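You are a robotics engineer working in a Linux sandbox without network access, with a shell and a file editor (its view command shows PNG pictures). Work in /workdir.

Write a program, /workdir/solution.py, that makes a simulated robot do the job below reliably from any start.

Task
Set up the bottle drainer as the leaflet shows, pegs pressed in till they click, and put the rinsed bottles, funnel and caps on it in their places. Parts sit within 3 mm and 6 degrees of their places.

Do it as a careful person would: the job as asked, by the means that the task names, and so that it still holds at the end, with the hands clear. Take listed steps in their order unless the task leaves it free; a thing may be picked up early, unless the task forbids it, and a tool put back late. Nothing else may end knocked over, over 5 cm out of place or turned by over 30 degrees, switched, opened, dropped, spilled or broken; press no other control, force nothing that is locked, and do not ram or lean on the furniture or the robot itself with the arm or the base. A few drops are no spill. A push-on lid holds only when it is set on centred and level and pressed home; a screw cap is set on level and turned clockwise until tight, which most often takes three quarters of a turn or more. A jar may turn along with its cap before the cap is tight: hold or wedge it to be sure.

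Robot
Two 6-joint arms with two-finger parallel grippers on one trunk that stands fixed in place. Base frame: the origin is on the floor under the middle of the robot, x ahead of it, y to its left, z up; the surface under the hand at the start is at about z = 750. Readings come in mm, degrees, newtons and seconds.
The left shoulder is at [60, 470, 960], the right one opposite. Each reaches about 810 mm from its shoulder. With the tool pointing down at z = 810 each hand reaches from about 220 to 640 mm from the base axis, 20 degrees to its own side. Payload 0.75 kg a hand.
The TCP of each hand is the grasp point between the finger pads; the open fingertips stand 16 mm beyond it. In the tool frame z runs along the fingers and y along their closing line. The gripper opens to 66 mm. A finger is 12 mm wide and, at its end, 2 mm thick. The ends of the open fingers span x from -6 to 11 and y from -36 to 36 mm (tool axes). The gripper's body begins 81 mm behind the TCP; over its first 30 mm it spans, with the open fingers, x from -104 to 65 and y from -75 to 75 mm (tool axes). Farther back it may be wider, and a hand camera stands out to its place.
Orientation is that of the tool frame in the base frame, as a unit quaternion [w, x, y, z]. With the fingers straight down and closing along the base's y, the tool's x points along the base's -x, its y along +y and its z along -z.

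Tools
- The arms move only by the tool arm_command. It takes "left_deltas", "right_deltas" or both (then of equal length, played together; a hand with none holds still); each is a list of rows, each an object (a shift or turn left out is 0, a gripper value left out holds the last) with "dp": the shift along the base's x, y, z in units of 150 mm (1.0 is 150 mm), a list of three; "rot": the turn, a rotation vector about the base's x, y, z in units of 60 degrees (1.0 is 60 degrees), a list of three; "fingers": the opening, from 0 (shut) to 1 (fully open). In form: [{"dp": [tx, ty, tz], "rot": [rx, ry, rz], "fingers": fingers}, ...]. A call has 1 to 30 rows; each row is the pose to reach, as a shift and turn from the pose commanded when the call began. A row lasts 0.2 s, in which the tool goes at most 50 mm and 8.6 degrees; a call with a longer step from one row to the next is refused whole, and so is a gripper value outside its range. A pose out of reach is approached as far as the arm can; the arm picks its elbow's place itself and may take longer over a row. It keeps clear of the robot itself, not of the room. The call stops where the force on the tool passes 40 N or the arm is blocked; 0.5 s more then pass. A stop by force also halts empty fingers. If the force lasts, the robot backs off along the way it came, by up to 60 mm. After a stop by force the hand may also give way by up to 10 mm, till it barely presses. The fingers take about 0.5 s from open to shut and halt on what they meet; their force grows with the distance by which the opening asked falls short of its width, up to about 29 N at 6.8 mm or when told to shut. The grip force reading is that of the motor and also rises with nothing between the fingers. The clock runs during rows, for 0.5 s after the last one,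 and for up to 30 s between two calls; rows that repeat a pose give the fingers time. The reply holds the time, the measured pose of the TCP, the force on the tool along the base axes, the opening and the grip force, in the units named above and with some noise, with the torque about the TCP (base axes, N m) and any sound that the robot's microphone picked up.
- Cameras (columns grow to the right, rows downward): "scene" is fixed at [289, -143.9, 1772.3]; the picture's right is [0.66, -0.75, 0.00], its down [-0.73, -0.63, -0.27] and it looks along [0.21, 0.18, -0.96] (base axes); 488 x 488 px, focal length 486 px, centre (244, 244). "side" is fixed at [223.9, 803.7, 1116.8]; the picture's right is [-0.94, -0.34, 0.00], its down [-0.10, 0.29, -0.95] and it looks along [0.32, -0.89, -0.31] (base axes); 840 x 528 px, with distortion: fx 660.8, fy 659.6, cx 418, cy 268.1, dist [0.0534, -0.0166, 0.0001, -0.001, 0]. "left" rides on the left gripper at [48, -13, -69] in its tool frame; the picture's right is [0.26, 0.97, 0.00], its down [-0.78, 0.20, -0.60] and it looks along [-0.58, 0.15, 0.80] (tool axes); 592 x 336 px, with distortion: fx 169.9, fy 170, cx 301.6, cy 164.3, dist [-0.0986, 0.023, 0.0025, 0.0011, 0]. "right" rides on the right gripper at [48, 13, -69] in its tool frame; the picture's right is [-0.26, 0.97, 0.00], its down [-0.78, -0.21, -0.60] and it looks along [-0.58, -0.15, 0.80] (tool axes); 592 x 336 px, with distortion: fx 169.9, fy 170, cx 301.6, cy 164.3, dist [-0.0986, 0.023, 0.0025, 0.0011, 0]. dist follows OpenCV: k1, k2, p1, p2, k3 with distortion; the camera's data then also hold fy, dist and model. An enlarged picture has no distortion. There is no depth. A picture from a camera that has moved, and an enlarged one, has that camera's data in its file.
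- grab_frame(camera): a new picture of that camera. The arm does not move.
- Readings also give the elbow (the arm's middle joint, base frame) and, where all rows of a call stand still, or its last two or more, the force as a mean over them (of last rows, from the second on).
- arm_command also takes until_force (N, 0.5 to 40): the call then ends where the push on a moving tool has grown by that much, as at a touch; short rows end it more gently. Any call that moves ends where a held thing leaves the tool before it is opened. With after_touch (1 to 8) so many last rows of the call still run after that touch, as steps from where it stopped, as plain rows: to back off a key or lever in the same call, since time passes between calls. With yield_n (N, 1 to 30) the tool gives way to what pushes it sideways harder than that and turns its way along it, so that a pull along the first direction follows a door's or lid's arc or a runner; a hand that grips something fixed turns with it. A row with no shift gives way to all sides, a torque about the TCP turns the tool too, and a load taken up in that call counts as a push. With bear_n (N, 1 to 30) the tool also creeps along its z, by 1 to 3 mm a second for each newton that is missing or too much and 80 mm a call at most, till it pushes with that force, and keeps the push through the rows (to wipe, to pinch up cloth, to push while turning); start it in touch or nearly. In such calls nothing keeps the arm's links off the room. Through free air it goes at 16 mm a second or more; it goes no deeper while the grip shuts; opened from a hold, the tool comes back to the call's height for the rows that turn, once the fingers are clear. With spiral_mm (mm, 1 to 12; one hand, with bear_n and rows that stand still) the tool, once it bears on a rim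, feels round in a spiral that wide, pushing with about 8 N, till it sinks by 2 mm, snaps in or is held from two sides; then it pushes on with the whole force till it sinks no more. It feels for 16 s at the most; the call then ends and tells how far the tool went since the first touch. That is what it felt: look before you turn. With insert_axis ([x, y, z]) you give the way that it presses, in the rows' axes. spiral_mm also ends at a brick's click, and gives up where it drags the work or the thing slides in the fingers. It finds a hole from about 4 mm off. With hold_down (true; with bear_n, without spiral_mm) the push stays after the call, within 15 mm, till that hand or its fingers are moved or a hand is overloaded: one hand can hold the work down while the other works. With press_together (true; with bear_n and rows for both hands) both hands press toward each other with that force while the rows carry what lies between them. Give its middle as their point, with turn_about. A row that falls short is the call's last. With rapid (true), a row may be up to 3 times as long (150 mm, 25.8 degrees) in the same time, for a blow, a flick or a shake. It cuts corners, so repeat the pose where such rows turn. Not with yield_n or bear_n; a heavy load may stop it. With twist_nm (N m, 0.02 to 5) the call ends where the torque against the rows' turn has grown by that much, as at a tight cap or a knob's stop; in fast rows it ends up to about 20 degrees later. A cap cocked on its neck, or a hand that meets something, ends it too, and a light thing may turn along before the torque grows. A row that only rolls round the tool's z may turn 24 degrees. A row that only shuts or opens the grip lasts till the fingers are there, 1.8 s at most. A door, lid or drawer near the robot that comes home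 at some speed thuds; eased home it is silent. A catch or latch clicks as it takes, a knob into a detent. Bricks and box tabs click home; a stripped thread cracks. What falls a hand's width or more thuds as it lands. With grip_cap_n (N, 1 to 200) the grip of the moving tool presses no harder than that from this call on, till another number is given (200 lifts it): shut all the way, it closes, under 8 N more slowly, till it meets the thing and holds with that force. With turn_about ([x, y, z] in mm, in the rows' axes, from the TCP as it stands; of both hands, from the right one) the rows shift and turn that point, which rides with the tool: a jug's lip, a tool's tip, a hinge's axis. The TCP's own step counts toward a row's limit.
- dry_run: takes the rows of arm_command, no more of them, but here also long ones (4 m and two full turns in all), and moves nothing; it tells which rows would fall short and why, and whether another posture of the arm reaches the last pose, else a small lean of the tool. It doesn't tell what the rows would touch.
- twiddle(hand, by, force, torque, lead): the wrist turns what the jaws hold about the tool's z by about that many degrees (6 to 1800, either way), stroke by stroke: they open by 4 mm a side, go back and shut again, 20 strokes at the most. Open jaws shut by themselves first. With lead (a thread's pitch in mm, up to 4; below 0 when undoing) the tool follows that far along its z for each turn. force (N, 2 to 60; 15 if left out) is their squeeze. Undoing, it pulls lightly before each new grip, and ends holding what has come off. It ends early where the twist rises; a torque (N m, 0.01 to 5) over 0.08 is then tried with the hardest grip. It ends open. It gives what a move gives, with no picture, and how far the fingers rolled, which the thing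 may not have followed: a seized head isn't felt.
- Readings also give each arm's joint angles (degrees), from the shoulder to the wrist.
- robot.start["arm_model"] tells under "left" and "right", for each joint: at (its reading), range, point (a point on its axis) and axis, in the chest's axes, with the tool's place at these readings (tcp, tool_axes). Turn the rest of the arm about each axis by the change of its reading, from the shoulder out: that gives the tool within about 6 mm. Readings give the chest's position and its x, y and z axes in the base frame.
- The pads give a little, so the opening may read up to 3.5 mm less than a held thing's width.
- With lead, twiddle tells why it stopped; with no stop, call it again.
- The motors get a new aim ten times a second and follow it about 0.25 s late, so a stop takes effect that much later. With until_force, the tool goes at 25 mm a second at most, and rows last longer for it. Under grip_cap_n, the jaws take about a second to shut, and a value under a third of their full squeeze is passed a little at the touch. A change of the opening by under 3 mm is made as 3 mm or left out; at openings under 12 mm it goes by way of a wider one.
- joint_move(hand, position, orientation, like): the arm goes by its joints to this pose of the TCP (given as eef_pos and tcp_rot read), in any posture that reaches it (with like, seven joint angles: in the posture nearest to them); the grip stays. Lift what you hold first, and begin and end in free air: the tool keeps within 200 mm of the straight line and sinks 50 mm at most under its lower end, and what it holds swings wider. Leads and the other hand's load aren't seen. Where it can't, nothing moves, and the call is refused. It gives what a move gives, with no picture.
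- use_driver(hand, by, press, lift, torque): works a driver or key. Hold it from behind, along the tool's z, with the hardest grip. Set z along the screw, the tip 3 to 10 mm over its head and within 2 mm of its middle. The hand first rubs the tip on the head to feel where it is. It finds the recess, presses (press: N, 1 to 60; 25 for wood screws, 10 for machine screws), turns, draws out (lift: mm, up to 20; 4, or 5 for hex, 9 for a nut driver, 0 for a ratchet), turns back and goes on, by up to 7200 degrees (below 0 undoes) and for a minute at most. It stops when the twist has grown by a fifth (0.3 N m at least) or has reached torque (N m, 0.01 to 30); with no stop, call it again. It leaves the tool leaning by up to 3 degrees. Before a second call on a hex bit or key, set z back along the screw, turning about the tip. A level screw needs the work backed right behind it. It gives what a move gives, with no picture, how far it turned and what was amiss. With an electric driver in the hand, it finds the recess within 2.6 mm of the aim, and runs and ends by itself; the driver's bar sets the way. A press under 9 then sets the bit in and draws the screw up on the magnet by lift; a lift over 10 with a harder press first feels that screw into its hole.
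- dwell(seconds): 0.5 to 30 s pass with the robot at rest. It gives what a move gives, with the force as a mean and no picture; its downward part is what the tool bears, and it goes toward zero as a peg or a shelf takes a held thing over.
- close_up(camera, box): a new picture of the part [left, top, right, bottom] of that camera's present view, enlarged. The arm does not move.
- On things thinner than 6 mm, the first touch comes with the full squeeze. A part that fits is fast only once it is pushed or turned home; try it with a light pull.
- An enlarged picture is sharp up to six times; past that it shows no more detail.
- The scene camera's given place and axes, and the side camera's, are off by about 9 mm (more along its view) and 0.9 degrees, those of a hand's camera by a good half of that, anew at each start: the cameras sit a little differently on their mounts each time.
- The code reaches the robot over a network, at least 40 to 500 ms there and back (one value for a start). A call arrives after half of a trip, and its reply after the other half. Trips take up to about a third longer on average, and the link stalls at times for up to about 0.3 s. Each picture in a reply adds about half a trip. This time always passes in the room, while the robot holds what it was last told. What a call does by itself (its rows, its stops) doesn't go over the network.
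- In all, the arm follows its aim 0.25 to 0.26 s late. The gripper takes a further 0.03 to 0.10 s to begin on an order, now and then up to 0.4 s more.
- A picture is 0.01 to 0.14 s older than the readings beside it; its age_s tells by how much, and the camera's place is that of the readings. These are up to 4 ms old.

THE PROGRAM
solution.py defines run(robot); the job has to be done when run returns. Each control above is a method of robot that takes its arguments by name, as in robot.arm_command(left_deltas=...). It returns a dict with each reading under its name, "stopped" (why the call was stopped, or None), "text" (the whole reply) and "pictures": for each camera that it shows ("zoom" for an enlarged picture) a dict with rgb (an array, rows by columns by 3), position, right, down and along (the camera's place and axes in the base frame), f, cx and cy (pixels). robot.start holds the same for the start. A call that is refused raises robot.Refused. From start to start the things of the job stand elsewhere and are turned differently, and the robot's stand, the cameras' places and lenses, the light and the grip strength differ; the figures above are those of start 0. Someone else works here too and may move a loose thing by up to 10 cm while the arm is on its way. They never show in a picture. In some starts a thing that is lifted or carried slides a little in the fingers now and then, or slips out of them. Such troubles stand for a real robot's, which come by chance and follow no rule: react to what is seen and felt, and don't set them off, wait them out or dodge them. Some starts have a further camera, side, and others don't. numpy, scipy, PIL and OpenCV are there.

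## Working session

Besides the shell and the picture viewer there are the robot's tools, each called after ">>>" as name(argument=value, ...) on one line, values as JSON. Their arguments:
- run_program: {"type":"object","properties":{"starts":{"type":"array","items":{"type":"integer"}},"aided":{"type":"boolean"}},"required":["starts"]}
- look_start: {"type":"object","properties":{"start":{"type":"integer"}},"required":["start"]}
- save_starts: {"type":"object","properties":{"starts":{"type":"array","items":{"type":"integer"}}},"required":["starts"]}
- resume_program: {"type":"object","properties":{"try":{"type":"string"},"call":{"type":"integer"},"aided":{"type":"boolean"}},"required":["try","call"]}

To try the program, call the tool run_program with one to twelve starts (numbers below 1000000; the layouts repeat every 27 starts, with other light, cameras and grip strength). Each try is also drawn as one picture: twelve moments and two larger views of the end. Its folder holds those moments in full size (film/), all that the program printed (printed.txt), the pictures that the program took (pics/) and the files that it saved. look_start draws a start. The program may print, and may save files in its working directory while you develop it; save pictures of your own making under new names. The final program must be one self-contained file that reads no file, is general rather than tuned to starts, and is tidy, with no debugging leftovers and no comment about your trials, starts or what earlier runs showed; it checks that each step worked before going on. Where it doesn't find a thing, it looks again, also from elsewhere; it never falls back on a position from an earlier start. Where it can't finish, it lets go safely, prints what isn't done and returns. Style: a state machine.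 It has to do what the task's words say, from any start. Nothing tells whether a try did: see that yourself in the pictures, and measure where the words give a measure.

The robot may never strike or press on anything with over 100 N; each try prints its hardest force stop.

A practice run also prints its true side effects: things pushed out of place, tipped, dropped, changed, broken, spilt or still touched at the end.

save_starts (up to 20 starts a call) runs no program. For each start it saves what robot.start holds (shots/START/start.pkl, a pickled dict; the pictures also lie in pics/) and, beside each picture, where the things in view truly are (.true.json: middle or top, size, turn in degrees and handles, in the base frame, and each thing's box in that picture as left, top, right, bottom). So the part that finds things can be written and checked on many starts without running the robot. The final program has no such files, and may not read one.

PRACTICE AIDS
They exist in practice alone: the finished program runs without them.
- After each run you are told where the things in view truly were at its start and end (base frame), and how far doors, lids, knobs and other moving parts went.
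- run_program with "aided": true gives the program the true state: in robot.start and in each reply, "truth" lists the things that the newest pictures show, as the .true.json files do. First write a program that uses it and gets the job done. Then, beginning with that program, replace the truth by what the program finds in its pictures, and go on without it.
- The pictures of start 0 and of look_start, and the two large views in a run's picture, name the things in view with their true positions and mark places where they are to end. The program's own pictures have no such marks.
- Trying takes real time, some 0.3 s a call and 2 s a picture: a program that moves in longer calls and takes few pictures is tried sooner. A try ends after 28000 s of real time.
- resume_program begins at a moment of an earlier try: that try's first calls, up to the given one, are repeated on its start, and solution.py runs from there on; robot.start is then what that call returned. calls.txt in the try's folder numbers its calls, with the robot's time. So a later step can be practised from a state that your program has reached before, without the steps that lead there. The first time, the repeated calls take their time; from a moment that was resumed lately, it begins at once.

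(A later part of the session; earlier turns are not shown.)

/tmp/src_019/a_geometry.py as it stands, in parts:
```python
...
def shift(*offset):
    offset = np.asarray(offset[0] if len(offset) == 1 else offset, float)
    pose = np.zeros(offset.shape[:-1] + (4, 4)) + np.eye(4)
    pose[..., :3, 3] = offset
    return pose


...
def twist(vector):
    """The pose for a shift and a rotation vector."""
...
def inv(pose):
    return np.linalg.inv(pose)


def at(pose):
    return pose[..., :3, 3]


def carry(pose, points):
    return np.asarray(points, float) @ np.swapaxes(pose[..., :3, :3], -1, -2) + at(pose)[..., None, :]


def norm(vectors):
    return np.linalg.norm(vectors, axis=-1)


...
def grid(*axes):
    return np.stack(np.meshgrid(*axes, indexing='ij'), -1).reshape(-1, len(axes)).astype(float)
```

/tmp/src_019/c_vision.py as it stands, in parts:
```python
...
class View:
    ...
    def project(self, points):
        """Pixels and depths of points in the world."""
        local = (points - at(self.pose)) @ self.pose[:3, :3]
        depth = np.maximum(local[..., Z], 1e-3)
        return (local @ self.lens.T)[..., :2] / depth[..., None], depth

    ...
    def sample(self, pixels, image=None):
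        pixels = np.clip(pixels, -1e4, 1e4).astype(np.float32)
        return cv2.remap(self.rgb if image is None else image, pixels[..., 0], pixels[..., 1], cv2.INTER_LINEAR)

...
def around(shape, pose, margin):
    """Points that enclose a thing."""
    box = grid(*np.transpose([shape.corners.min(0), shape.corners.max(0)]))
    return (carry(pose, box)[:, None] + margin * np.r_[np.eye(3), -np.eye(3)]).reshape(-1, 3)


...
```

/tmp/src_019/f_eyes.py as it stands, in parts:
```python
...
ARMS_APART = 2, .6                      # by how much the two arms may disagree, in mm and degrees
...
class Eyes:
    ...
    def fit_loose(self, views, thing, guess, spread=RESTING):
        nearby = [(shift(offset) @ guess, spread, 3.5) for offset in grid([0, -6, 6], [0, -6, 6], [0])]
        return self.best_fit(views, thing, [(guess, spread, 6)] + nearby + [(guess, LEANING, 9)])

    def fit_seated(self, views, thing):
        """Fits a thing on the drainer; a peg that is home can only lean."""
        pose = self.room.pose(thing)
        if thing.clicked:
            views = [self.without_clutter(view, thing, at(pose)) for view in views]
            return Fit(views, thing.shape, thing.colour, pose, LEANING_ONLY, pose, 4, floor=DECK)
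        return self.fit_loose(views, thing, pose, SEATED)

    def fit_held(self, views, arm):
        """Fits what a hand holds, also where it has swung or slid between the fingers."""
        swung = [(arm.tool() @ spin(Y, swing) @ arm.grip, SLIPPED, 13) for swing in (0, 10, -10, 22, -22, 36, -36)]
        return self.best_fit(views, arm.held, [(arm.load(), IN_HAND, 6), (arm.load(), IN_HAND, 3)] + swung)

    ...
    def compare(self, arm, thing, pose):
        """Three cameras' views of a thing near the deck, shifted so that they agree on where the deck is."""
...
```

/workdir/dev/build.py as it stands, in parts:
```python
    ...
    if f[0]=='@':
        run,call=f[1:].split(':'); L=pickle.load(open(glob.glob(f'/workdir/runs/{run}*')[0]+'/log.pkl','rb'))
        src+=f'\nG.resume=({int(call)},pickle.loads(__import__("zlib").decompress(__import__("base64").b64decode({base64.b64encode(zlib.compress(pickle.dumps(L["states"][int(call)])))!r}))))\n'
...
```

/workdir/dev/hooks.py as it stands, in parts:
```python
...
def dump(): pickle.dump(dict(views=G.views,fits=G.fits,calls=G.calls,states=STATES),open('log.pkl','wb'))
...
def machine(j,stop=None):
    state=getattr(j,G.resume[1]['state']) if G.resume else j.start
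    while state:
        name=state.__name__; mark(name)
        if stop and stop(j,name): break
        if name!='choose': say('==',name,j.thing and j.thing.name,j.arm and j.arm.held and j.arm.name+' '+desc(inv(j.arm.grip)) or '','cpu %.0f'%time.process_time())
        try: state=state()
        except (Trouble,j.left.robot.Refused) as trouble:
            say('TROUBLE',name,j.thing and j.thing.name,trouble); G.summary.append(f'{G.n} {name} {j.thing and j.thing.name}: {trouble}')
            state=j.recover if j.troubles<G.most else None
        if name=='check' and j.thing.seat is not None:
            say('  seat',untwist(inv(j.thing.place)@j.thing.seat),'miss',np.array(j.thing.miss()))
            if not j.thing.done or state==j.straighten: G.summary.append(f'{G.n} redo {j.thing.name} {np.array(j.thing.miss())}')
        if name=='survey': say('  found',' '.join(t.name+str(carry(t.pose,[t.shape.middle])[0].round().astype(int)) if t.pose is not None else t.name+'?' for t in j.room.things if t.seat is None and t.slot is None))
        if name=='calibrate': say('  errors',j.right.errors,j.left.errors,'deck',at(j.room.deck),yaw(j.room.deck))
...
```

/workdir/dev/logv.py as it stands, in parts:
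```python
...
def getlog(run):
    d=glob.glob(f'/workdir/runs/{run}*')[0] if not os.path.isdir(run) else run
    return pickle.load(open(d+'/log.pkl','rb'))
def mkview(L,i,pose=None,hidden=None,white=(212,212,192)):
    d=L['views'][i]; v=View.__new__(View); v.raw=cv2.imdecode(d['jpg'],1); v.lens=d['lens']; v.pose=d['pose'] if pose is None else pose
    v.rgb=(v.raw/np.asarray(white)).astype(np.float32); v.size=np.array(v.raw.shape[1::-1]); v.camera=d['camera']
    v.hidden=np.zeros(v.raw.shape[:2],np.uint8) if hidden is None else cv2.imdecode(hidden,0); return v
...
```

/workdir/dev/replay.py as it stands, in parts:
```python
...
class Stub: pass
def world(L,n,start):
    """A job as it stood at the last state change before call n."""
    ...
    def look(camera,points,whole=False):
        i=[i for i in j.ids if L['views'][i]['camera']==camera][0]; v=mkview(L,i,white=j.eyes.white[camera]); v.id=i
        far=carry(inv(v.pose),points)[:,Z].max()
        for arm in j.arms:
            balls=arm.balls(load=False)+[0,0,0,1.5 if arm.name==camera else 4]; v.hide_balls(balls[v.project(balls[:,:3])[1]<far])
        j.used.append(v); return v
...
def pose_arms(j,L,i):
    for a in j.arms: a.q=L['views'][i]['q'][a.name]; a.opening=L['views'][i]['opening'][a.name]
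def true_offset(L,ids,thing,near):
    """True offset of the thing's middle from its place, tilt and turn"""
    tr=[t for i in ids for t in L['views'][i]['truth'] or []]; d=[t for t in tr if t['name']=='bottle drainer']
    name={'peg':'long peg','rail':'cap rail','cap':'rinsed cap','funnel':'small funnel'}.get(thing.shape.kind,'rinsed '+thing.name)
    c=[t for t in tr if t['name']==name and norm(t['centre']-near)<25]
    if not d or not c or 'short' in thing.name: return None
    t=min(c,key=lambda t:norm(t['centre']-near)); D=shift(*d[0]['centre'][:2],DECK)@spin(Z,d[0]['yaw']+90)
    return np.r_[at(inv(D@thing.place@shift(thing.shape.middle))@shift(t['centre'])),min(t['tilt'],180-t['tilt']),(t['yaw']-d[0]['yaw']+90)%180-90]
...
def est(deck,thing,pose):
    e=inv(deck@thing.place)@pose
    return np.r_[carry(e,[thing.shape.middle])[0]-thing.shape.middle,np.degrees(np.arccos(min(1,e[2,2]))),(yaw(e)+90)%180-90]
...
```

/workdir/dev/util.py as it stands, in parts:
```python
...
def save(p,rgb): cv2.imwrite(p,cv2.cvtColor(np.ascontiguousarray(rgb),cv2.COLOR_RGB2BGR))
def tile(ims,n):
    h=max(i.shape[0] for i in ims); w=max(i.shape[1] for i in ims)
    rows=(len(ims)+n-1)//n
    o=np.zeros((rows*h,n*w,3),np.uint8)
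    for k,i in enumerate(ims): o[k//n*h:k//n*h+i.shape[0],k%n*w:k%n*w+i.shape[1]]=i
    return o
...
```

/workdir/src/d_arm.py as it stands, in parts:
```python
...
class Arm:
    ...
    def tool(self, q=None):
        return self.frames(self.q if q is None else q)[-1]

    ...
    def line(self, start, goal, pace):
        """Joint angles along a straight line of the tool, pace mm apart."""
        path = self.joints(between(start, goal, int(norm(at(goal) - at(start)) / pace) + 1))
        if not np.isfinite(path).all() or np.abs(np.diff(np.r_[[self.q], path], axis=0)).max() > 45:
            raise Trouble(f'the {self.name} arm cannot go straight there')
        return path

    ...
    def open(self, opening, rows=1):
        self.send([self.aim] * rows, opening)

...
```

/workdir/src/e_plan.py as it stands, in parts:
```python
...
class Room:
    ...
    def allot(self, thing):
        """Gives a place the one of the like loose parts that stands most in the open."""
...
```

View /workdir/v/log.png

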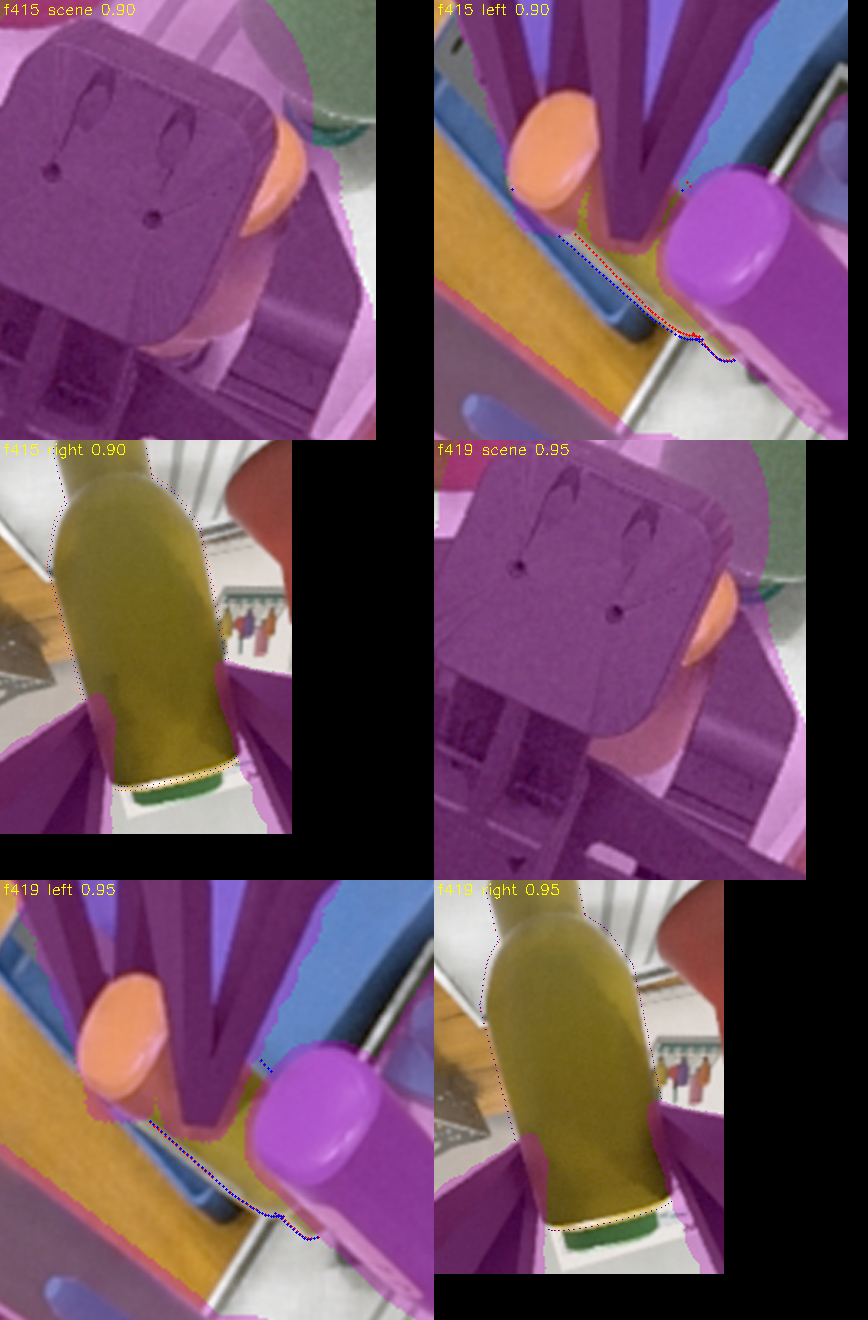

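```bash
cd /workdir/dev; export OMP_NUM_THREADS=1 OPENBLAS_NUM_THREADS=1; cat bench.py bench2.py lib.py; python - <<'E'
from logv import *
ims=[]
for run in ('019_start34','019_start38','019_start44'):
  L=getlog(run)
  for f in L['fits']:
    if 'BOTTLE' in f['shape'] and len(f['views'])==1 and L['views'][f['views'][0][0]]['camera']!='scene' and f['support']>.85:
        v=mkview(L,*f['views'][0]); sh=globals()[f['shape']]
        a,b=sh.corners[:,0].max(),sh.corners[:,1].max()
        for side in (1,-1):
            eye=at(inv(f['pose'])@v.pose)
            if eye[0]*side>0:
                ys=np.arange(-b,b,.25); zs=np.arange(0,125,.25); P=grid(zs,ys); x=side*a*np.maximum(1-np.abs(P[:,1]/b)**2.55,0)**(1/2.55)
                im=v.sample(v.project(carry(f['pose'],np.c_[x,P[:,1],P[:,0]]))[0].reshape(len(zs),len(ys),2),v.raw)
                im=np.ascontiguousarray(np.pad(im,((0,0),(0,200-im.shape[1]),(0,0))))
                for z in range(0,125,10): cv2.line(im,(0,z*4),(8,z*4),(255,0,0)); cv2.putText(im,str(z),(9,z*4+4),0,.35,(255,0,0))
                ims.append(im)
save('/workdir/v/log.png',tile(ims[:14],7))
E
```

```text
"""python bench.py [k=v ...]: replays the three-camera looks of run 018"""
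from replay import *
import multiprocessing as mp
for a in sys.argv[1:]:
    if '=' in a: TUNE[a.split('=')[0]]=float(a.split('=')[1])
def one(s):
    out=[]; cnt={}
    for j,arm,f,k in compares('018',s):
        t=j.thing; e=j.eyes; room=j.room; guess=f['guess']; key=(t.name,j.state); cnt[key]=cnt.get(key,0)+1
        if cnt[key]>3: continue
        try: views=e.compare(arm,t,guess)
        except Trouble: print(s,k,'no deck'); continue
        fit=e.fit_held(views,arm) if arm.held else e.fit_loose(views,t,guess,SEATED)
        neg=np.nan
        if cnt[key]==1:
            h=arm.held; arm.held=None; neg=e.fit_loose(views,t,shift(0,0,t.shape.top+15)@shift(12,12,0)@guess,SEATED); neg=neg.support if neg.seen>40 else np.nan; arm.held=h
        out.append(dict(s=s,k=k,name=t.name,kind=t.shape.kind,state=j.state,true=j.true,est=est(room.deck,t,fit.pose),sup=fit.support,old=f['support'],neg=neg,seen=fit.seen))
    return out
def report(out):
    for name,sel in(('long peg',lambda o:'long' in o['name']),('short peg',lambda o:'short' in o['name']),('rail',lambda o:o['kind']=='rail'),('bottle high',lambda o:o['kind']=='bottle' and o['est'][2]>40),('bottle low',lambda o:o['kind']=='bottle' and o['est'][2]<40 and o['state']!='check'),('bottle seated',lambda o:o['kind']=='bottle' and o['state']=='check'),('funnel',lambda o:o['kind']=='funnel'),('cap',lambda o:o['kind']=='cap')):
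        O=[o for o in out if sel(o)]; E=np.array([o['est']-o['true'] for o in O if o['true'] is not None and o['s']!=10]).reshape(-1,5)
        print('%-13s n%3d sup'%(name,len(O)),np.percentile([o['sup'] for o in O],[0,5,50]),'neg',np.nanpercentile([o['neg'] for o in O],[50,95,100]),*(['mean',np.median(E,0),'sd',E.std(0),'p95 %.1f'%np.percentile(norm(E[:,:2]),95)] if len(E) else []))
    print('low:',' '.join(f"{o['s']}:{o['k']}:{o['name'][:6]}:{o['sup']:.2f}" for o in sorted(out,key=lambda o:o['sup'])[:12]))
    bad=[o for o in out if o['true'] is not None]
    print('bad:',' '.join(f"{o['s']}:{o['k']}:{o['name'][:6]}:{(o['est']-o['true'])[:3].round(1)}" for o in sorted(bad,key=lambda o:-norm((o['est']-o['true'])[:2]))[:10]))
if __name__=='__main__':
    with mp.Pool(2) as p: out=sum(p.map(one,STARTS,1),[])
    pickle.dump(out,open('/tmp/bench.pkl','wb')); report(out)
"""replays the looks before grasps and at handovers"""
from replay import *
import multiprocessing as mp
def one(s):
    L=getlog(f'/workdir/runs/018_start{s}'); out=[]; seen=set()
    for k,f in enumerate(L['fits']):
        ids=[v[0] for v in f['views']]; cams=[L['views'][i]['camera'] for i in ids]
        if f['shape']=='DRAINER' or 'scene' in cams or ids[0] in seen: continue
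        j=world(L,L['views'][ids[0]]['n'],s)
        if j.state not in('fetch','hand_over'): continue
        seen.add(ids[0]); j.ids=ids; pose_arms(j,L,ids[0]); t=j.thing; e=j.eyes; guess=f['guess']; views=[e.look(c,around(t.shape,guess,12)) for c in cams]
        if len(ids)==2:
            arm=getattr(j,cams[0]); views[1].doubt=ARMS_APART; views[0].doubt=(.3,.1); fit=e.fit_held(views,arm)
        else: fit=e.fit_loose(views,t,guess)
        tr=[x for i in ids for x in L['views'][i]['truth'] or []]; m=carry(fit.last,[t.shape.middle])[0]
        d=min((m-x['centre'] for x in tr),key=norm,default=np.full(3,np.nan))
        out.append(dict(s=s,k=k,name=t.name,kind=t.shape.kind+str(len(ids))+('s' if 'short' in t.name else ''),sup=fit.support,old=f['support'],d=d,dold=norm(m-carry(f['far'],[t.shape.middle])[0])))
    return out
if __name__=='__main__':
    with mp.Pool(2) as p: out=sum(p.map(one,STARTS,1),[])
    for kind in sorted({o['kind'] for o in out}):
        O=[o for o in out if o['kind']==kind]; D=np.array([o['d'] for o in O if norm(o['d'])<10]).reshape(-1,3)
        print(kind,len(O),'sup',np.percentile([o['sup'] for o in O],[0,10,50]),'old',np.percentile([o['old'] for o in O],[0,10,50]),*([D.mean(0),D.std(0)] if len(D) else []))
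    print('low:',' '.join(f"{o['s']}:{o['k']}:{o['name'][:6]}:{o['sup']:.2f}" for o in sorted(out,key=lambda o:o['sup'])[:22]))
import glob,pickle,time,sys,os,json
for f in sorted(glob.glob('/workdir/src/[a-z]_*.py')): exec(compile(open(f).read(),f,'exec'))
from util import load,truth,save,tile,scatter
np.set_printoptions(precision=2,suppress=True,linewidth=200)
def draw(view,items,scale=1,gamma=.7):
    im=(255*np.clip(view.rgb/1.1,0,1)**gamma).astype(np.uint8)
    im[view.hidden>0]=(im[view.hidden>0]*.7+[60,0,60]).astype(np.uint8)
    im=cv2.resize(im,None,fx=scale,fy=scale,interpolation=cv2.INTER_CUBIC)
    for shape,pose,col in items:
        P,n=outline(view,shape,pose,True)
        if not len(P): continue
        for u in (view.project(carry(pose,P))[0]+.5)*scale-.5: im[int(round(u[1])),int(round(u[0]))]=col
    return im
```

View /workdir/v/log.png

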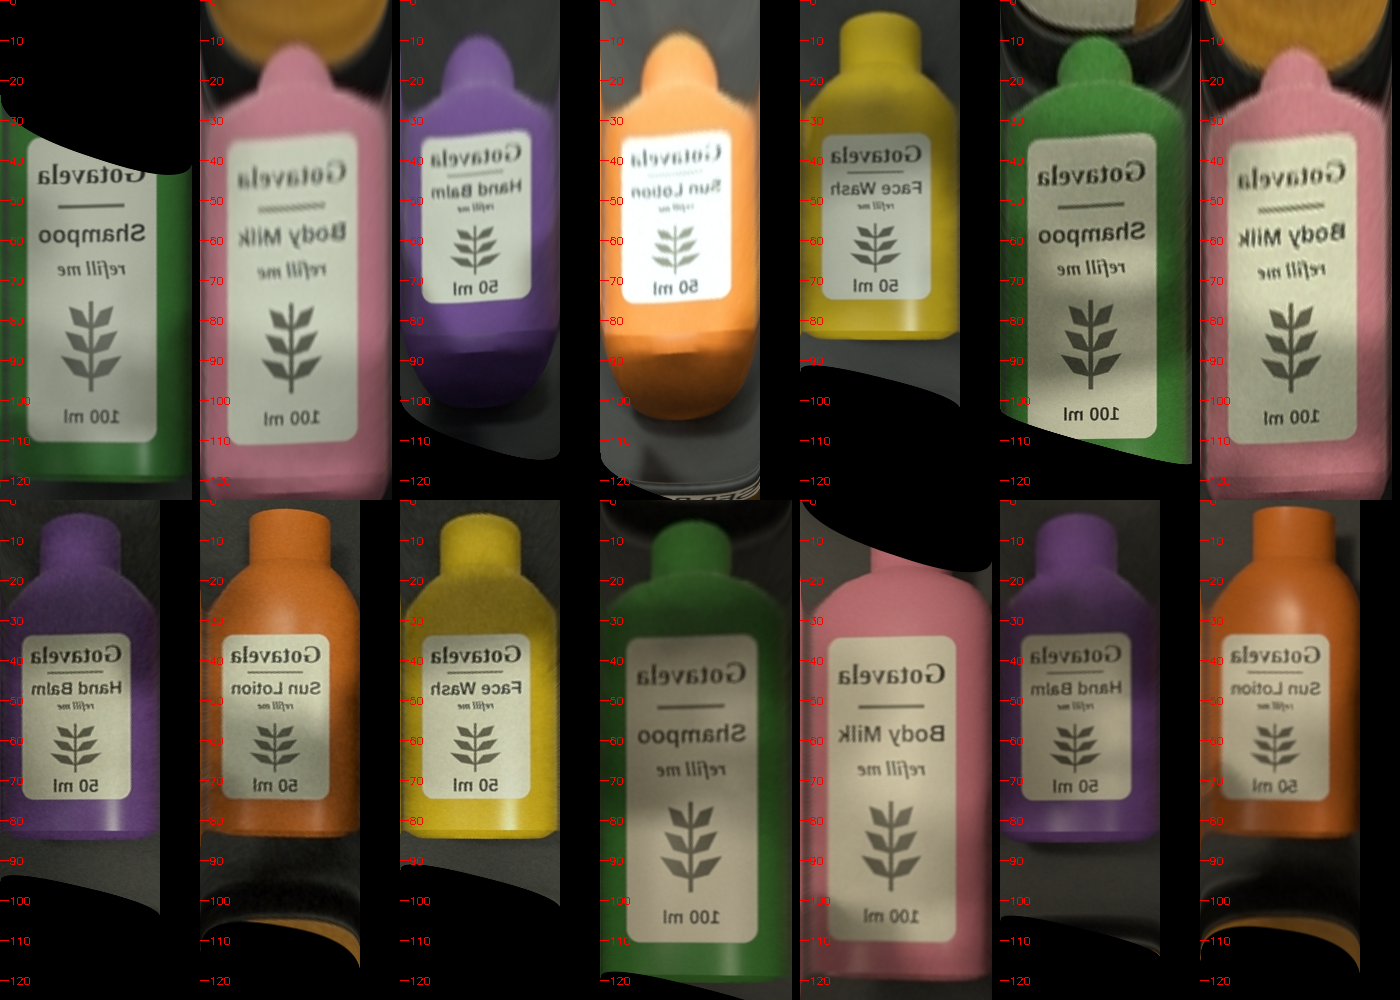

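```bash
cd /workdir/dev; cat replay.py; ls -la ../runs/019_start41/ | head; du -sh ../runs; df -h /workdir | tail -1
```

```text
"""Replays logged looks with the present source."""
from fin import *
import types
class Stub: pass
def world(L,n,start):
    """A job as it stood at the last state change before call n."""
    r=Stub(); r.start=load(start%27); j=Job(r); st=L['states'][max(k for k in L['states'] if k<n)]
    by={t.name:t for t in j.room.things}
    for a in j.arms:
        d=dict(st['arms'][a.name]); h=d.pop('held'); vars(a).update(d); a.held=h and by[h]; a.errors=np.r_[a.errors,0,0][:17]
    j.room.deck=st['deck']; j.room.centre=st['centre']; j.eyes.scene=st['scene']; j.eyes.white=st['white']
    for k,v in st['solids'].items(): setattr(j.room,k,[Solid(*s) for s in v])
    for t in j.room.things: t.pose,t.seat,t.slot,t.done,t.tries,t.clicked=st["things"][t.name]
    j.thing=st['thing'] and by[st['thing']]; j.state=st['state']; j.used=[]
    def look(camera,points,whole=False):
        i=[i for i in j.ids if L['views'][i]['camera']==camera][0]; v=mkview(L,i,white=j.eyes.white[camera]); v.id=i
        far=carry(inv(v.pose),points)[:,Z].max()
        for arm in j.arms:
            balls=arm.balls(load=False)+[0,0,0,1.5 if arm.name==camera else 4]; v.hide_balls(balls[v.project(balls[:,:3])[1]<far])
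        j.used.append(v); return v
    j.eyes.look=look
    return j
def pose_arms(j,L,i):
    for a in j.arms: a.q=L['views'][i]['q'][a.name]; a.opening=L['views'][i]['opening'][a.name]
def true_offset(L,ids,thing,near):
    """True offset of the thing's middle from its place, tilt and turn"""
    tr=[t for i in ids for t in L['views'][i]['truth'] or []]; d=[t for t in tr if t['name']=='bottle drainer']
    name={'peg':'long peg','rail':'cap rail','cap':'rinsed cap','funnel':'small funnel'}.get(thing.shape.kind,'rinsed '+thing.name)
    c=[t for t in tr if t['name']==name and norm(t['centre']-near)<25]
    if not d or not c or 'short' in thing.name: return None
    t=min(c,key=lambda t:norm(t['centre']-near)); D=shift(*d[0]['centre'][:2],DECK)@spin(Z,d[0]['yaw']+90)
    return np.r_[at(inv(D@thing.place@shift(thing.shape.middle))@shift(t['centre'])),min(t['tilt'],180-t['tilt']),(t['yaw']-d[0]['yaw']+90)%180-90]
def compares(run,start):
    """Yields (job, arm, logged fit, index) for each three-camera comparison"""
    L=getlog(f'/workdir/runs/{run}_start{start}')
    for k,f in enumerate(L['fits']):
        if len(f['views'])>1 and f['shape']!='DRAINER' and L['views'][f['views'][0][0]+1]['camera']=='scene':
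            i=f['views'][0][0]; j=world(L,L['views'][i]['n'],start); j.ids=[i,i+1,i+2]; pose_arms(j,L,i); arm=getattr(j,L['views'][i]['camera'])
            if j.state=='adjust': j.thing.seat=None; arm.held=j.thing
            if arm.held: arm.grip=inv(arm.tool())@f['guess']
            j.L=L; j.true=true_offset(L,j.ids,j.thing,carry(f['pose'],[j.thing.shape.middle])[0])
            yield j,arm,f,k
def est(deck,thing,pose):
    e=inv(deck@thing.place)@pose
    return np.r_[carry(e,[thing.shape.middle])[0]-thing.shape.middle,np.degrees(np.arccos(min(1,e[2,2]))),(yaw(e)+90)%180-90]
STARTS=[0,1,2,3,4,6,8,10,13,15,18,19]
total 118888
drwxr-xr-x  4 agent agent      4096 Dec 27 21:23 .
drwxr-xr-x 46 agent agent      4096 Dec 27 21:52 ..
-rw-r--r--  1 agent agent     21142 Jan  1  1970 calls.txt
drwxr-xr-x  2 agent agent      4096 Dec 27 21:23 film
-rw-r--r--  1 agent agent   1254893 Jan  1  1970 film.png
-rw-r--r--  1 agent agent 120177291 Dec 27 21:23 log.pkl
drwxr-xr-x  2 agent agent     32768 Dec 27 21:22 pics
-rw-r--r--  1 agent agent       594 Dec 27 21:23 printed.txt
-rw-r--r--  1 agent agent    104081 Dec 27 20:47 solution.py
4.8G	../runs
/dev/vda        252G  6.7G   75G   9% /
```

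```bash
cd /workdir/dev; export OMP_NUM_THREADS=1 OPENBLAS_NUM_THREADS=1; cat ../runs/019_start39/printed.txt; grep "RAIL teal \['right'\]" ../runs/019_start39/trace.txt | head -14 | cut -c1-130; grep "SHORT_PEG grey \['right'\]" ../runs/019_start39/trace.txt | head -14 | cut -c1-130;  cat ../runs/019_start32/printed.txt
```

```text
SUMMARY done 4/18; 61 redo left long peg [4.25 1.85] | 109 redo middle long peg [3.78 1.61] | 159 fetch cap rail: the fingers do not get round the cap rail | 172 fetch cap rail: the cap rail is not where it was | 182 fetch cap rail: the cap rail is not where it was | 192 fetch cap rail: the cap rail is not where it was | 202 fetch cap rail: the cap rail is not where it was | 212 fetch cap rail: the cap rail is not where it was | 222 fetch cap rail: the cap rail is not where it was | 232 fetch cap rail: the cap rail is not where it was | 275 fetch middle short peg: the fingers did not close on the middle short peg | 287 fetch middle short peg: the middle short peg is not where it was | 300 fetch middle short peg: the fingers did not close on the middle short peg | 315 fetch middle short peg: the fingers did not close on the middle short peg | 327 fetch middle short peg: the middle short peg is not where it was
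[157 294]     fit#168 RAIL teal ['right'] sup 0.70/201 [-0.3  1.2  0.3 -0.1  0.1  0.1]
[157 294]     fit#169 RAIL teal ['right'] sup 0.70/201 [-0.3  1.2  0.3 -0.1  0.1  0.1]
[157 294]     fit#170 RAIL teal ['right'] sup 0.75/149 [ 0.2 -8.3 -0.  -0.1 -0.   0.1]
[157 294]     fit#171 RAIL teal ['right'] sup 0.78/135 [-0.4  7.2 -0.1 -0.1 -0.   0.1]
[157 294]     fit#172 RAIL teal ['right'] sup 0.19/203 [ 0.1  0.9  0.3 -0.   0.  -0.1]
[157 294]     fit#173 RAIL teal ['right'] sup 0.17/137 [ 0.6  0.9 -0.1 -0.   0.   0.2]
[157 294]     fit#174 RAIL teal ['right'] sup 0.17/137 [ 0.3  2.3 -0.2  0.   0.   0.1]
[157 294]     fit#175 RAIL teal ['right'] sup 0.45/195 [-2.7  1.1  0.3 -0.  -0.   0.1]
[157 294]     fit#176 RAIL teal ['right'] sup 0.84/135 [-5.8 -8.   0.1 -0.1  0.   0.1]
[157 294]     fit#177 RAIL teal ['right'] sup 0.21/130 [-5.6 -1.  -0.  -0.  -0.  -0.3]
[157 294]     fit#178 RAIL teal ['right'] sup 0.70/201 [-0.3  1.4  0.5 -0.2  0.5  0.1]
[172 321]     fit#245 RAIL teal ['right'] sup 0.15/172 [ 2.9 -1.2  0.1 -0.  -0.   0.4]
[172 321]     fit#246 RAIL teal ['right'] sup 0.15/171 [ 2.8 -1.1  0.1 -0.  -0.   0.4]
[172 321]     fit#247 RAIL teal ['right'] sup 0.18/171 [ 1.1  0.2  0.5 -0.1  0.  -0.5]
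[242 451]     fit#784 SHORT_PEG grey ['right'] sup 0.86/153 [ 1.7 -1.7  0.6 -0.  -0.  -0. ]
[272 501]     fit#797 SHORT_PEG grey ['right'] sup 0.67/135 [-3.9 21.6 -1.   0.  -0.   0. ]
[272 501]     fit#798 SHORT_PEG grey ['right'] sup 0.68/136 [-3.9 21.7 -1.   0.  -0.   0. ]
[272 501]     fit#799 SHORT_PEG grey ['right'] sup 0.65/136 [-3.9 27.3 -0.9  0.  -0.   0. ]
[272 501]     fit#800 SHORT_PEG grey ['right'] sup 0.66/135 [-4. 16. -1.  0. -0.  0.]
[272 501]     fit#801 SHORT_PEG grey ['right'] sup 0.46/140 [-3.4  1.3 -0.2  0.   0.  -0. ]
[272 501]     fit#802 SHORT_PEG grey ['right'] sup 0.45/139 [-3.1  3.6  0.   0.   0.1 -0. ]
[272 501]     fit#803 SHORT_PEG grey ['right'] sup 0.65/136 [ 2.  16.1 -1.   0.  -0.   0. ]
[272 501]     fit#804 SHORT_PEG grey ['right'] sup 0.10/140 [-0.4 -5.6 -0.  -0.  -0.  -0. ]
[272 501]     fit#805 SHORT_PEG grey ['right'] sup 0.41/153 [-3.3 -6.3  0.8 -0.  -0.3 -0. ]
[272 501]     fit#806 SHORT_PEG grey ['right'] sup 0.47/103 [ 2.3  0.8  0.   0.  -0.1  0. ]
[272 501]     fit#807 SHORT_PEG grey ['right'] sup 0.70/135 [-3.8 21.3 -1.9 -0.4 -0.1 -0. ]
[287 527]     fit#873 SHORT_PEG grey ['right'] sup 0.64/136 [-4.9 23.1 -0.8  0.  -0.1  0. ]
[287 527]     fit#874 SHORT_PEG grey ['right'] sup 0.64/137 [-5.  23.2 -0.9  0.  -0.1  0. ]
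SUMMARY done 12/18; 90 redo middle long peg [4.98 2.15] | 133 redo right long peg [4.49 1.94] | 150 redo right long peg [3.18 1.39] | 167 redo right long peg [3.85 1.67] | 193 fetch cap rail: the right arm was stopped: stopped in row 4 (right hand): the held thing left the tool; the commanded pose is now the measured one | 209 fetch cap rail: the fingers did not close on the cap rail | 224 fetch cap rail: the fingers did not close on the cap rail | 239 fetch cap rail: the fingers did not close on the cap rail | 254 fetch cap rail: the fingers did not close on the cap rail | 269 fetch cap rail: the fingers did not close on the cap rail | 284 fetch cap rail: the fingers did not close on the cap rail | 299 fetch cap rail: the fingers did not close on the cap rail | 333 redo left short peg [3.15 1.88] | 376 redo middle short peg [2.31 1.36] | 393 redo middle short peg [4.08 2.41] | 409 redo middle short peg [2.41 1.44]
```

```bash
cd /workdir/dev; export OMP_NUM_THREADS=1 OPENBLAS_NUM_THREADS=1; python logv.py 019_start39 F168 F176 F797 f801 -g
```

```text
166 views 1112 fits
```

View /workdir/v/log.png

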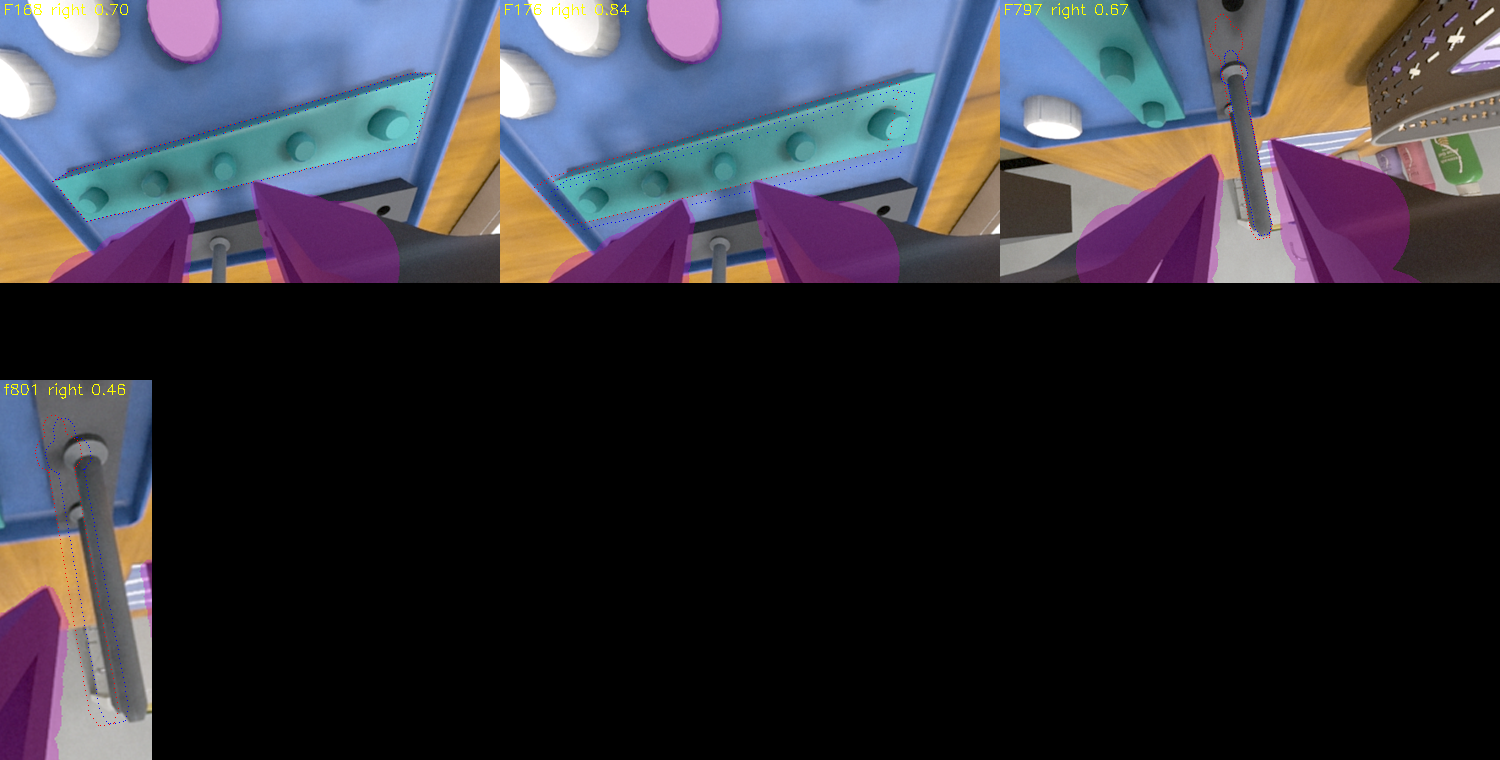

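```bash
cd /workdir/dev; export OMP_NUM_THREADS=1 OPENBLAS_NUM_THREADS=1; cat > bench3.py <<'E'
"""python bench3.py [run=019] [noise=0] [kind=...]: replays the looks of a run with the present source"""
from replay import *
import multiprocessing as mp
OPT=dict(a.split('=') for a in sys.argv[1:] if '=' in a); RUN=OPT.get('run','019'); NOISE=float(OPT.get('noise',0))
def groups(s):
    L=getlog(f'/workdir/runs/{RUN}_start{s}'); seen=set()
    for k,f in enumerate(L['fits']):
        ids=[v[0] for v in f['views']]; cams=[L['views'][i]['camera'] for i in ids]
        if f['shape']=='DRAINER' or cams==['scene'] or ids[0] in seen: continue
        j=world(L,L['views'][ids[0]]['n'],s)
        if j.state in('review','seek','survey'): continue
        seen.add(ids[0]); j.ids=ids; pose_arms(j,L,ids[0]); j.L=L; t=j.thing
        if j.state=='fetch': j.room.allot(t) if t.seat is None else None
        arm=getattr(j,cams[-1 if len(ids)!=2 else 0])
        if j.state in('adjust','straighten'): t.seat=None; arm.held=t
        if arm.held: arm.grip=inv(arm.tool())@f['guess']
        if j.state=='fetch' and t.seat is not None and 'rail' in t.name: continue
        yield j,arm,f,k,cams
def one(s):
    out=[]; cnt={}; rng=np.random.default_rng(s)
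    for j,arm,f,k,cams in groups(s):
        t=j.thing; e=j.eyes; room=j.room; guess=f['guess']; key=(t.name,j.state); cnt[key]=cnt.get(key,0)+1
        if cnt[key]>4 or OPT.get('kind',t.shape.kind) not in t.shape.kind+t.name or OPT.get('state',j.state)!=j.state: continue
        t0=time.process_time()
        if len(cams)==3:
            try: views=e.compare(arm,t,guess)
            except Trouble: print(s,k,'no deck'); continue
        else: views=[e.look(c,around(t.shape,guess,12)) for c in cams]
        if len(cams)==2: views[1].doubt=ARMS_APART; views[0].doubt=(.3,.1)
        if arm.held:
            arm.grip=twist(NOISE*rng.normal(size=6)*[1,.1,1,.2,1,.4])@arm.grip; fit=e.fit_held(views,arm)
        elif j.state=='check':
            if not t.clicked: t.seat=t.seat@twist(NOISE*rng.normal(size=6)*[.7,.7,.2,.5,.5,1])
            fit=e.fit_seated(views,t)
        else: fit=e.fit_loose(views,t,shift(NOISE*rng.normal(size=3)*[1,1,.2])@guess)
        m=carry(fit.pose,[t.shape.middle])[0]; mg=carry(guess,[t.shape.middle])[0]; err=None
        if len(cams)==3:
            true=true_offset(j.L,j.ids,t,m)
            if true is not None: err=est(room.deck,t,fit.pose)-true; err[4]*=not t.shape.round
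        elif 'short' not in t.name:
            tr=[x for i in j.ids for x in j.L['views'][i]['truth'] or []]; d=min((m-x['centre'] for x in tr),key=norm,default=None)
            err=None if d is None else np.r_[d,0,0]
        low=len(cams)==3 and est(room.deck,t,fit.pose)[2]<40
        out.append(dict(s=s,k=k,name=t.name,group=('short ' if 'short' in t.name else '')+t.shape.kind+' '+('seated' if j.state=='check' else 'loose' if len(cams)==1 else 'passed' if len(cams)==2 else 'held'+' low'*int(low and t.shape.kind=='bottle')),
          err=err,sup=fit.support,old=f['support'],seen=fit.seen,fill=getattr(fit,'fill',0),move=m-mg,pose=fit.pose,cpu=time.process_time()-t0))
    return out
def report(out):
    for g in sorted({o['group'] for o in out}):
        O=[o for o in out if o['group']==g and o['sup']>.5]; E=np.array([o['err'] for o in O if o['err'] is not None]).reshape(-1,5)
        if O: print('%-17s n%3d sup'%(g,len(O)),np.percentile([o['sup'] for o in O],[0,5,50]),'fill',np.percentile([o['fill'] for o in O],[0,50]),'move',np.percentile([norm(o['move']) for o in O],[50,95,100]).round(1),*(['sd',E.std(0).round(1),'p95 %.1f'%np.percentile(norm((E-np.median(E,0))[:,:2]),95)] if len(E) else []))
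        med=np.median(E,0) if len(E) else 0
        for o in O: o['bad']=0 if o['err'] is None else norm((o['err']-med)[:3])
    print('low:',' '.join(f"{o['s']}:{o['k']}:{o['name'][:9]}:{o['sup']:.2f}" for o in sorted(out,key=lambda o:o['sup'])[:16]))
    print('bad:',' '.join(f"{o['s']}:{o['k']}:{o['group']}:{o['bad']:.1f}" for o in sorted(out,key=lambda o:-o.get('bad',0))[:12]))
    print('cpu %.2f'%np.mean([o['cpu'] for o in out]))
if __name__=='__main__':
    starts=[int(d.split('start')[1]) for d in glob.glob(f'/workdir/runs/{RUN}_*') if os.path.exists(d+'/log.pkl')]
    with mp.Pool(2) as p: out=sum(p.map(one,[int(x) for x in OPT['s'].split(',')] if 's' in OPT else starts,1),[])
    pickle.dump(out,open('/tmp/bench.pkl','wb')); report(out)
E
time python bench3.py; cp /tmp/bench.pkl /tmp/bench_old.pkl
```

```text
bottle held       n136 sup [0.79 0.89 0.95] fill [0. 0.] move [0.3 2.  3.4] sd [0.6 0.6 0.5 0.5 1.4] p95 1.5
bottle held low   n 60 sup [0.74 0.86 0.94] fill [0. 0.] move [0.4 1.9 2.7] sd [1.  0.6 0.6 1.1 1.4] p95 2.4
bottle loose      n 45 sup [0.86 0.93 1.  ] fill [0. 0.] move [1.3 3.1 4.2] sd [3.9 3.1 0.3 0.  0. ] p95 7.3
bottle passed     n 22 sup [0.89 0.95 0.98] fill [0. 0.] move [0.7 1.5 1.6] sd [4.8 2.4 0.6 0.  0. ] p95 9.2
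bottle seated     n 49 sup [0.81 0.86 0.94] fill [0. 0.] move [0.8 1.9 2.3] sd [0.6 0.5 0.5 0.4 1.5] p95 1.1
cap held          n134 sup [0.74 0.83 0.93] fill [0. 0.] move [0.6 1.7 2.2] sd [0.5 0.5 0.4 0.7 0. ] p95 1.4
cap loose         n 40 sup [0.8  0.81 0.99] fill [0. 0.] move [1.4 2.7 3.2] sd [5.8 2.5 0.2 0.  0. ] p95 12.3
cap seated        n 45 sup [0.85 0.9  0.95] fill [0. 0.] move [0.9 2.5 2.8] sd [0.4 0.5 0.2 0.2 0. ] p95 1.0
funnel held       n 18 sup [0.9  0.91 0.96] fill [0. 0.] move [0.3 1.2 1.5] sd [0.6 0.5 0.4 0.3 0. ] p95 1.3
funnel loose      n 13 sup [0.74 0.78 0.93] fill [0. 0.] move [1.1 2.  2.6] sd [4.2 3.7 0.4 0.  0. ] p95 8.6
funnel seated     n  9 sup [0.84 0.85 0.86] fill [0. 0.] move [1.  1.9 2.1] sd [0.6 0.3 0.2 0.2 0. ] p95 1.1
peg held          n 95 sup [0.82 0.88 0.97] fill [0. 0.] move [0.6 1.8 3.6] sd [0.7 0.5 0.4 0.4 0. ] p95 1.5
peg loose         n 30 sup [0.94 0.95 0.98] fill [0. 0.] move [1.4 2.6 3.9] sd [5.1 3.1 0.5 0.  0. ] p95 11.6
peg passed        n  1 sup [0.98 0.98 0.98] fill [0. 0.] move [1.1 1.1 1.1] sd [0. 0. 0. 0. 0.] p95 0.0
peg seated        n 53 sup [0.87 0.89 0.95] fill [0. 0.] move [1.  2.2 2.6] sd [0.5 0.5 0.  0.3 0. ] p95 1.1
rail held         n 16 sup [0.82 0.84 0.92] fill [0. 0.] move [0.7 4.4 4.4] sd [0.4 0.6 0.4 0.3 0.3] p95 1.3
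rail loose        n 11 sup [0.73 0.74 0.95] fill [0. 0.] move [ 1.5 13.1 14. ] sd [5.  6.8 0.4 0.  0. ] p95 14.7
rail seated       n  8 sup [0.96 0.96 0.97] fill [0. 0.] move [0.6 1.  1.1] sd [0.4 0.4 0.4 0.2 0.1] p95 0.9
short peg held    n 76 sup [0.83 0.86 0.96] fill [0. 0.] move [0.7 3.7 6.9]
short peg loose   n 32 sup [0.64 0.67 0.87] fill [0. 0.] move [ 3.3 22.2 23.6]
short peg seated  n 35 sup [0.83 0.87 0.93] fill [0. 0.] move [0.5 1.4 1.8]
low: 44:575:cap 3:0.00 49:544:cap 4:0.00 36:701:green bot:0.00 38:240:funnel:0.08 39:873:middle sh:0.64 39:797:middle sh:0.67 39:1025:middle sh:0.67 39:949:middle sh:0.68 50:262:cap rail:0.73 41:265:funnel:0.74 41:491:yellow bo:0.74 44:550:cap 2:0.74 50:169:cap rail:0.76 50:285:left shor:0.77 34:470:cap 4:0.79 44:538:cap 2:0.79
bad: 39:168:rail loose:16.1 44:640:cap loose:13.5 50:169:rail loose:13.3 44:524:cap loose:13.3 44:284:rail loose:13.0 44:682:cap loose:12.2 44:242:peg loose:12.1 44:221:peg loose:12.0 44:623:cap loose:12.0 44:507:cap loose:11.7 44:208:peg loose:11.2 38:538:cap loose:10.0
cpu 0.11
real	1m2.939s
user	1m48.897s
sys	0m2.899s
```

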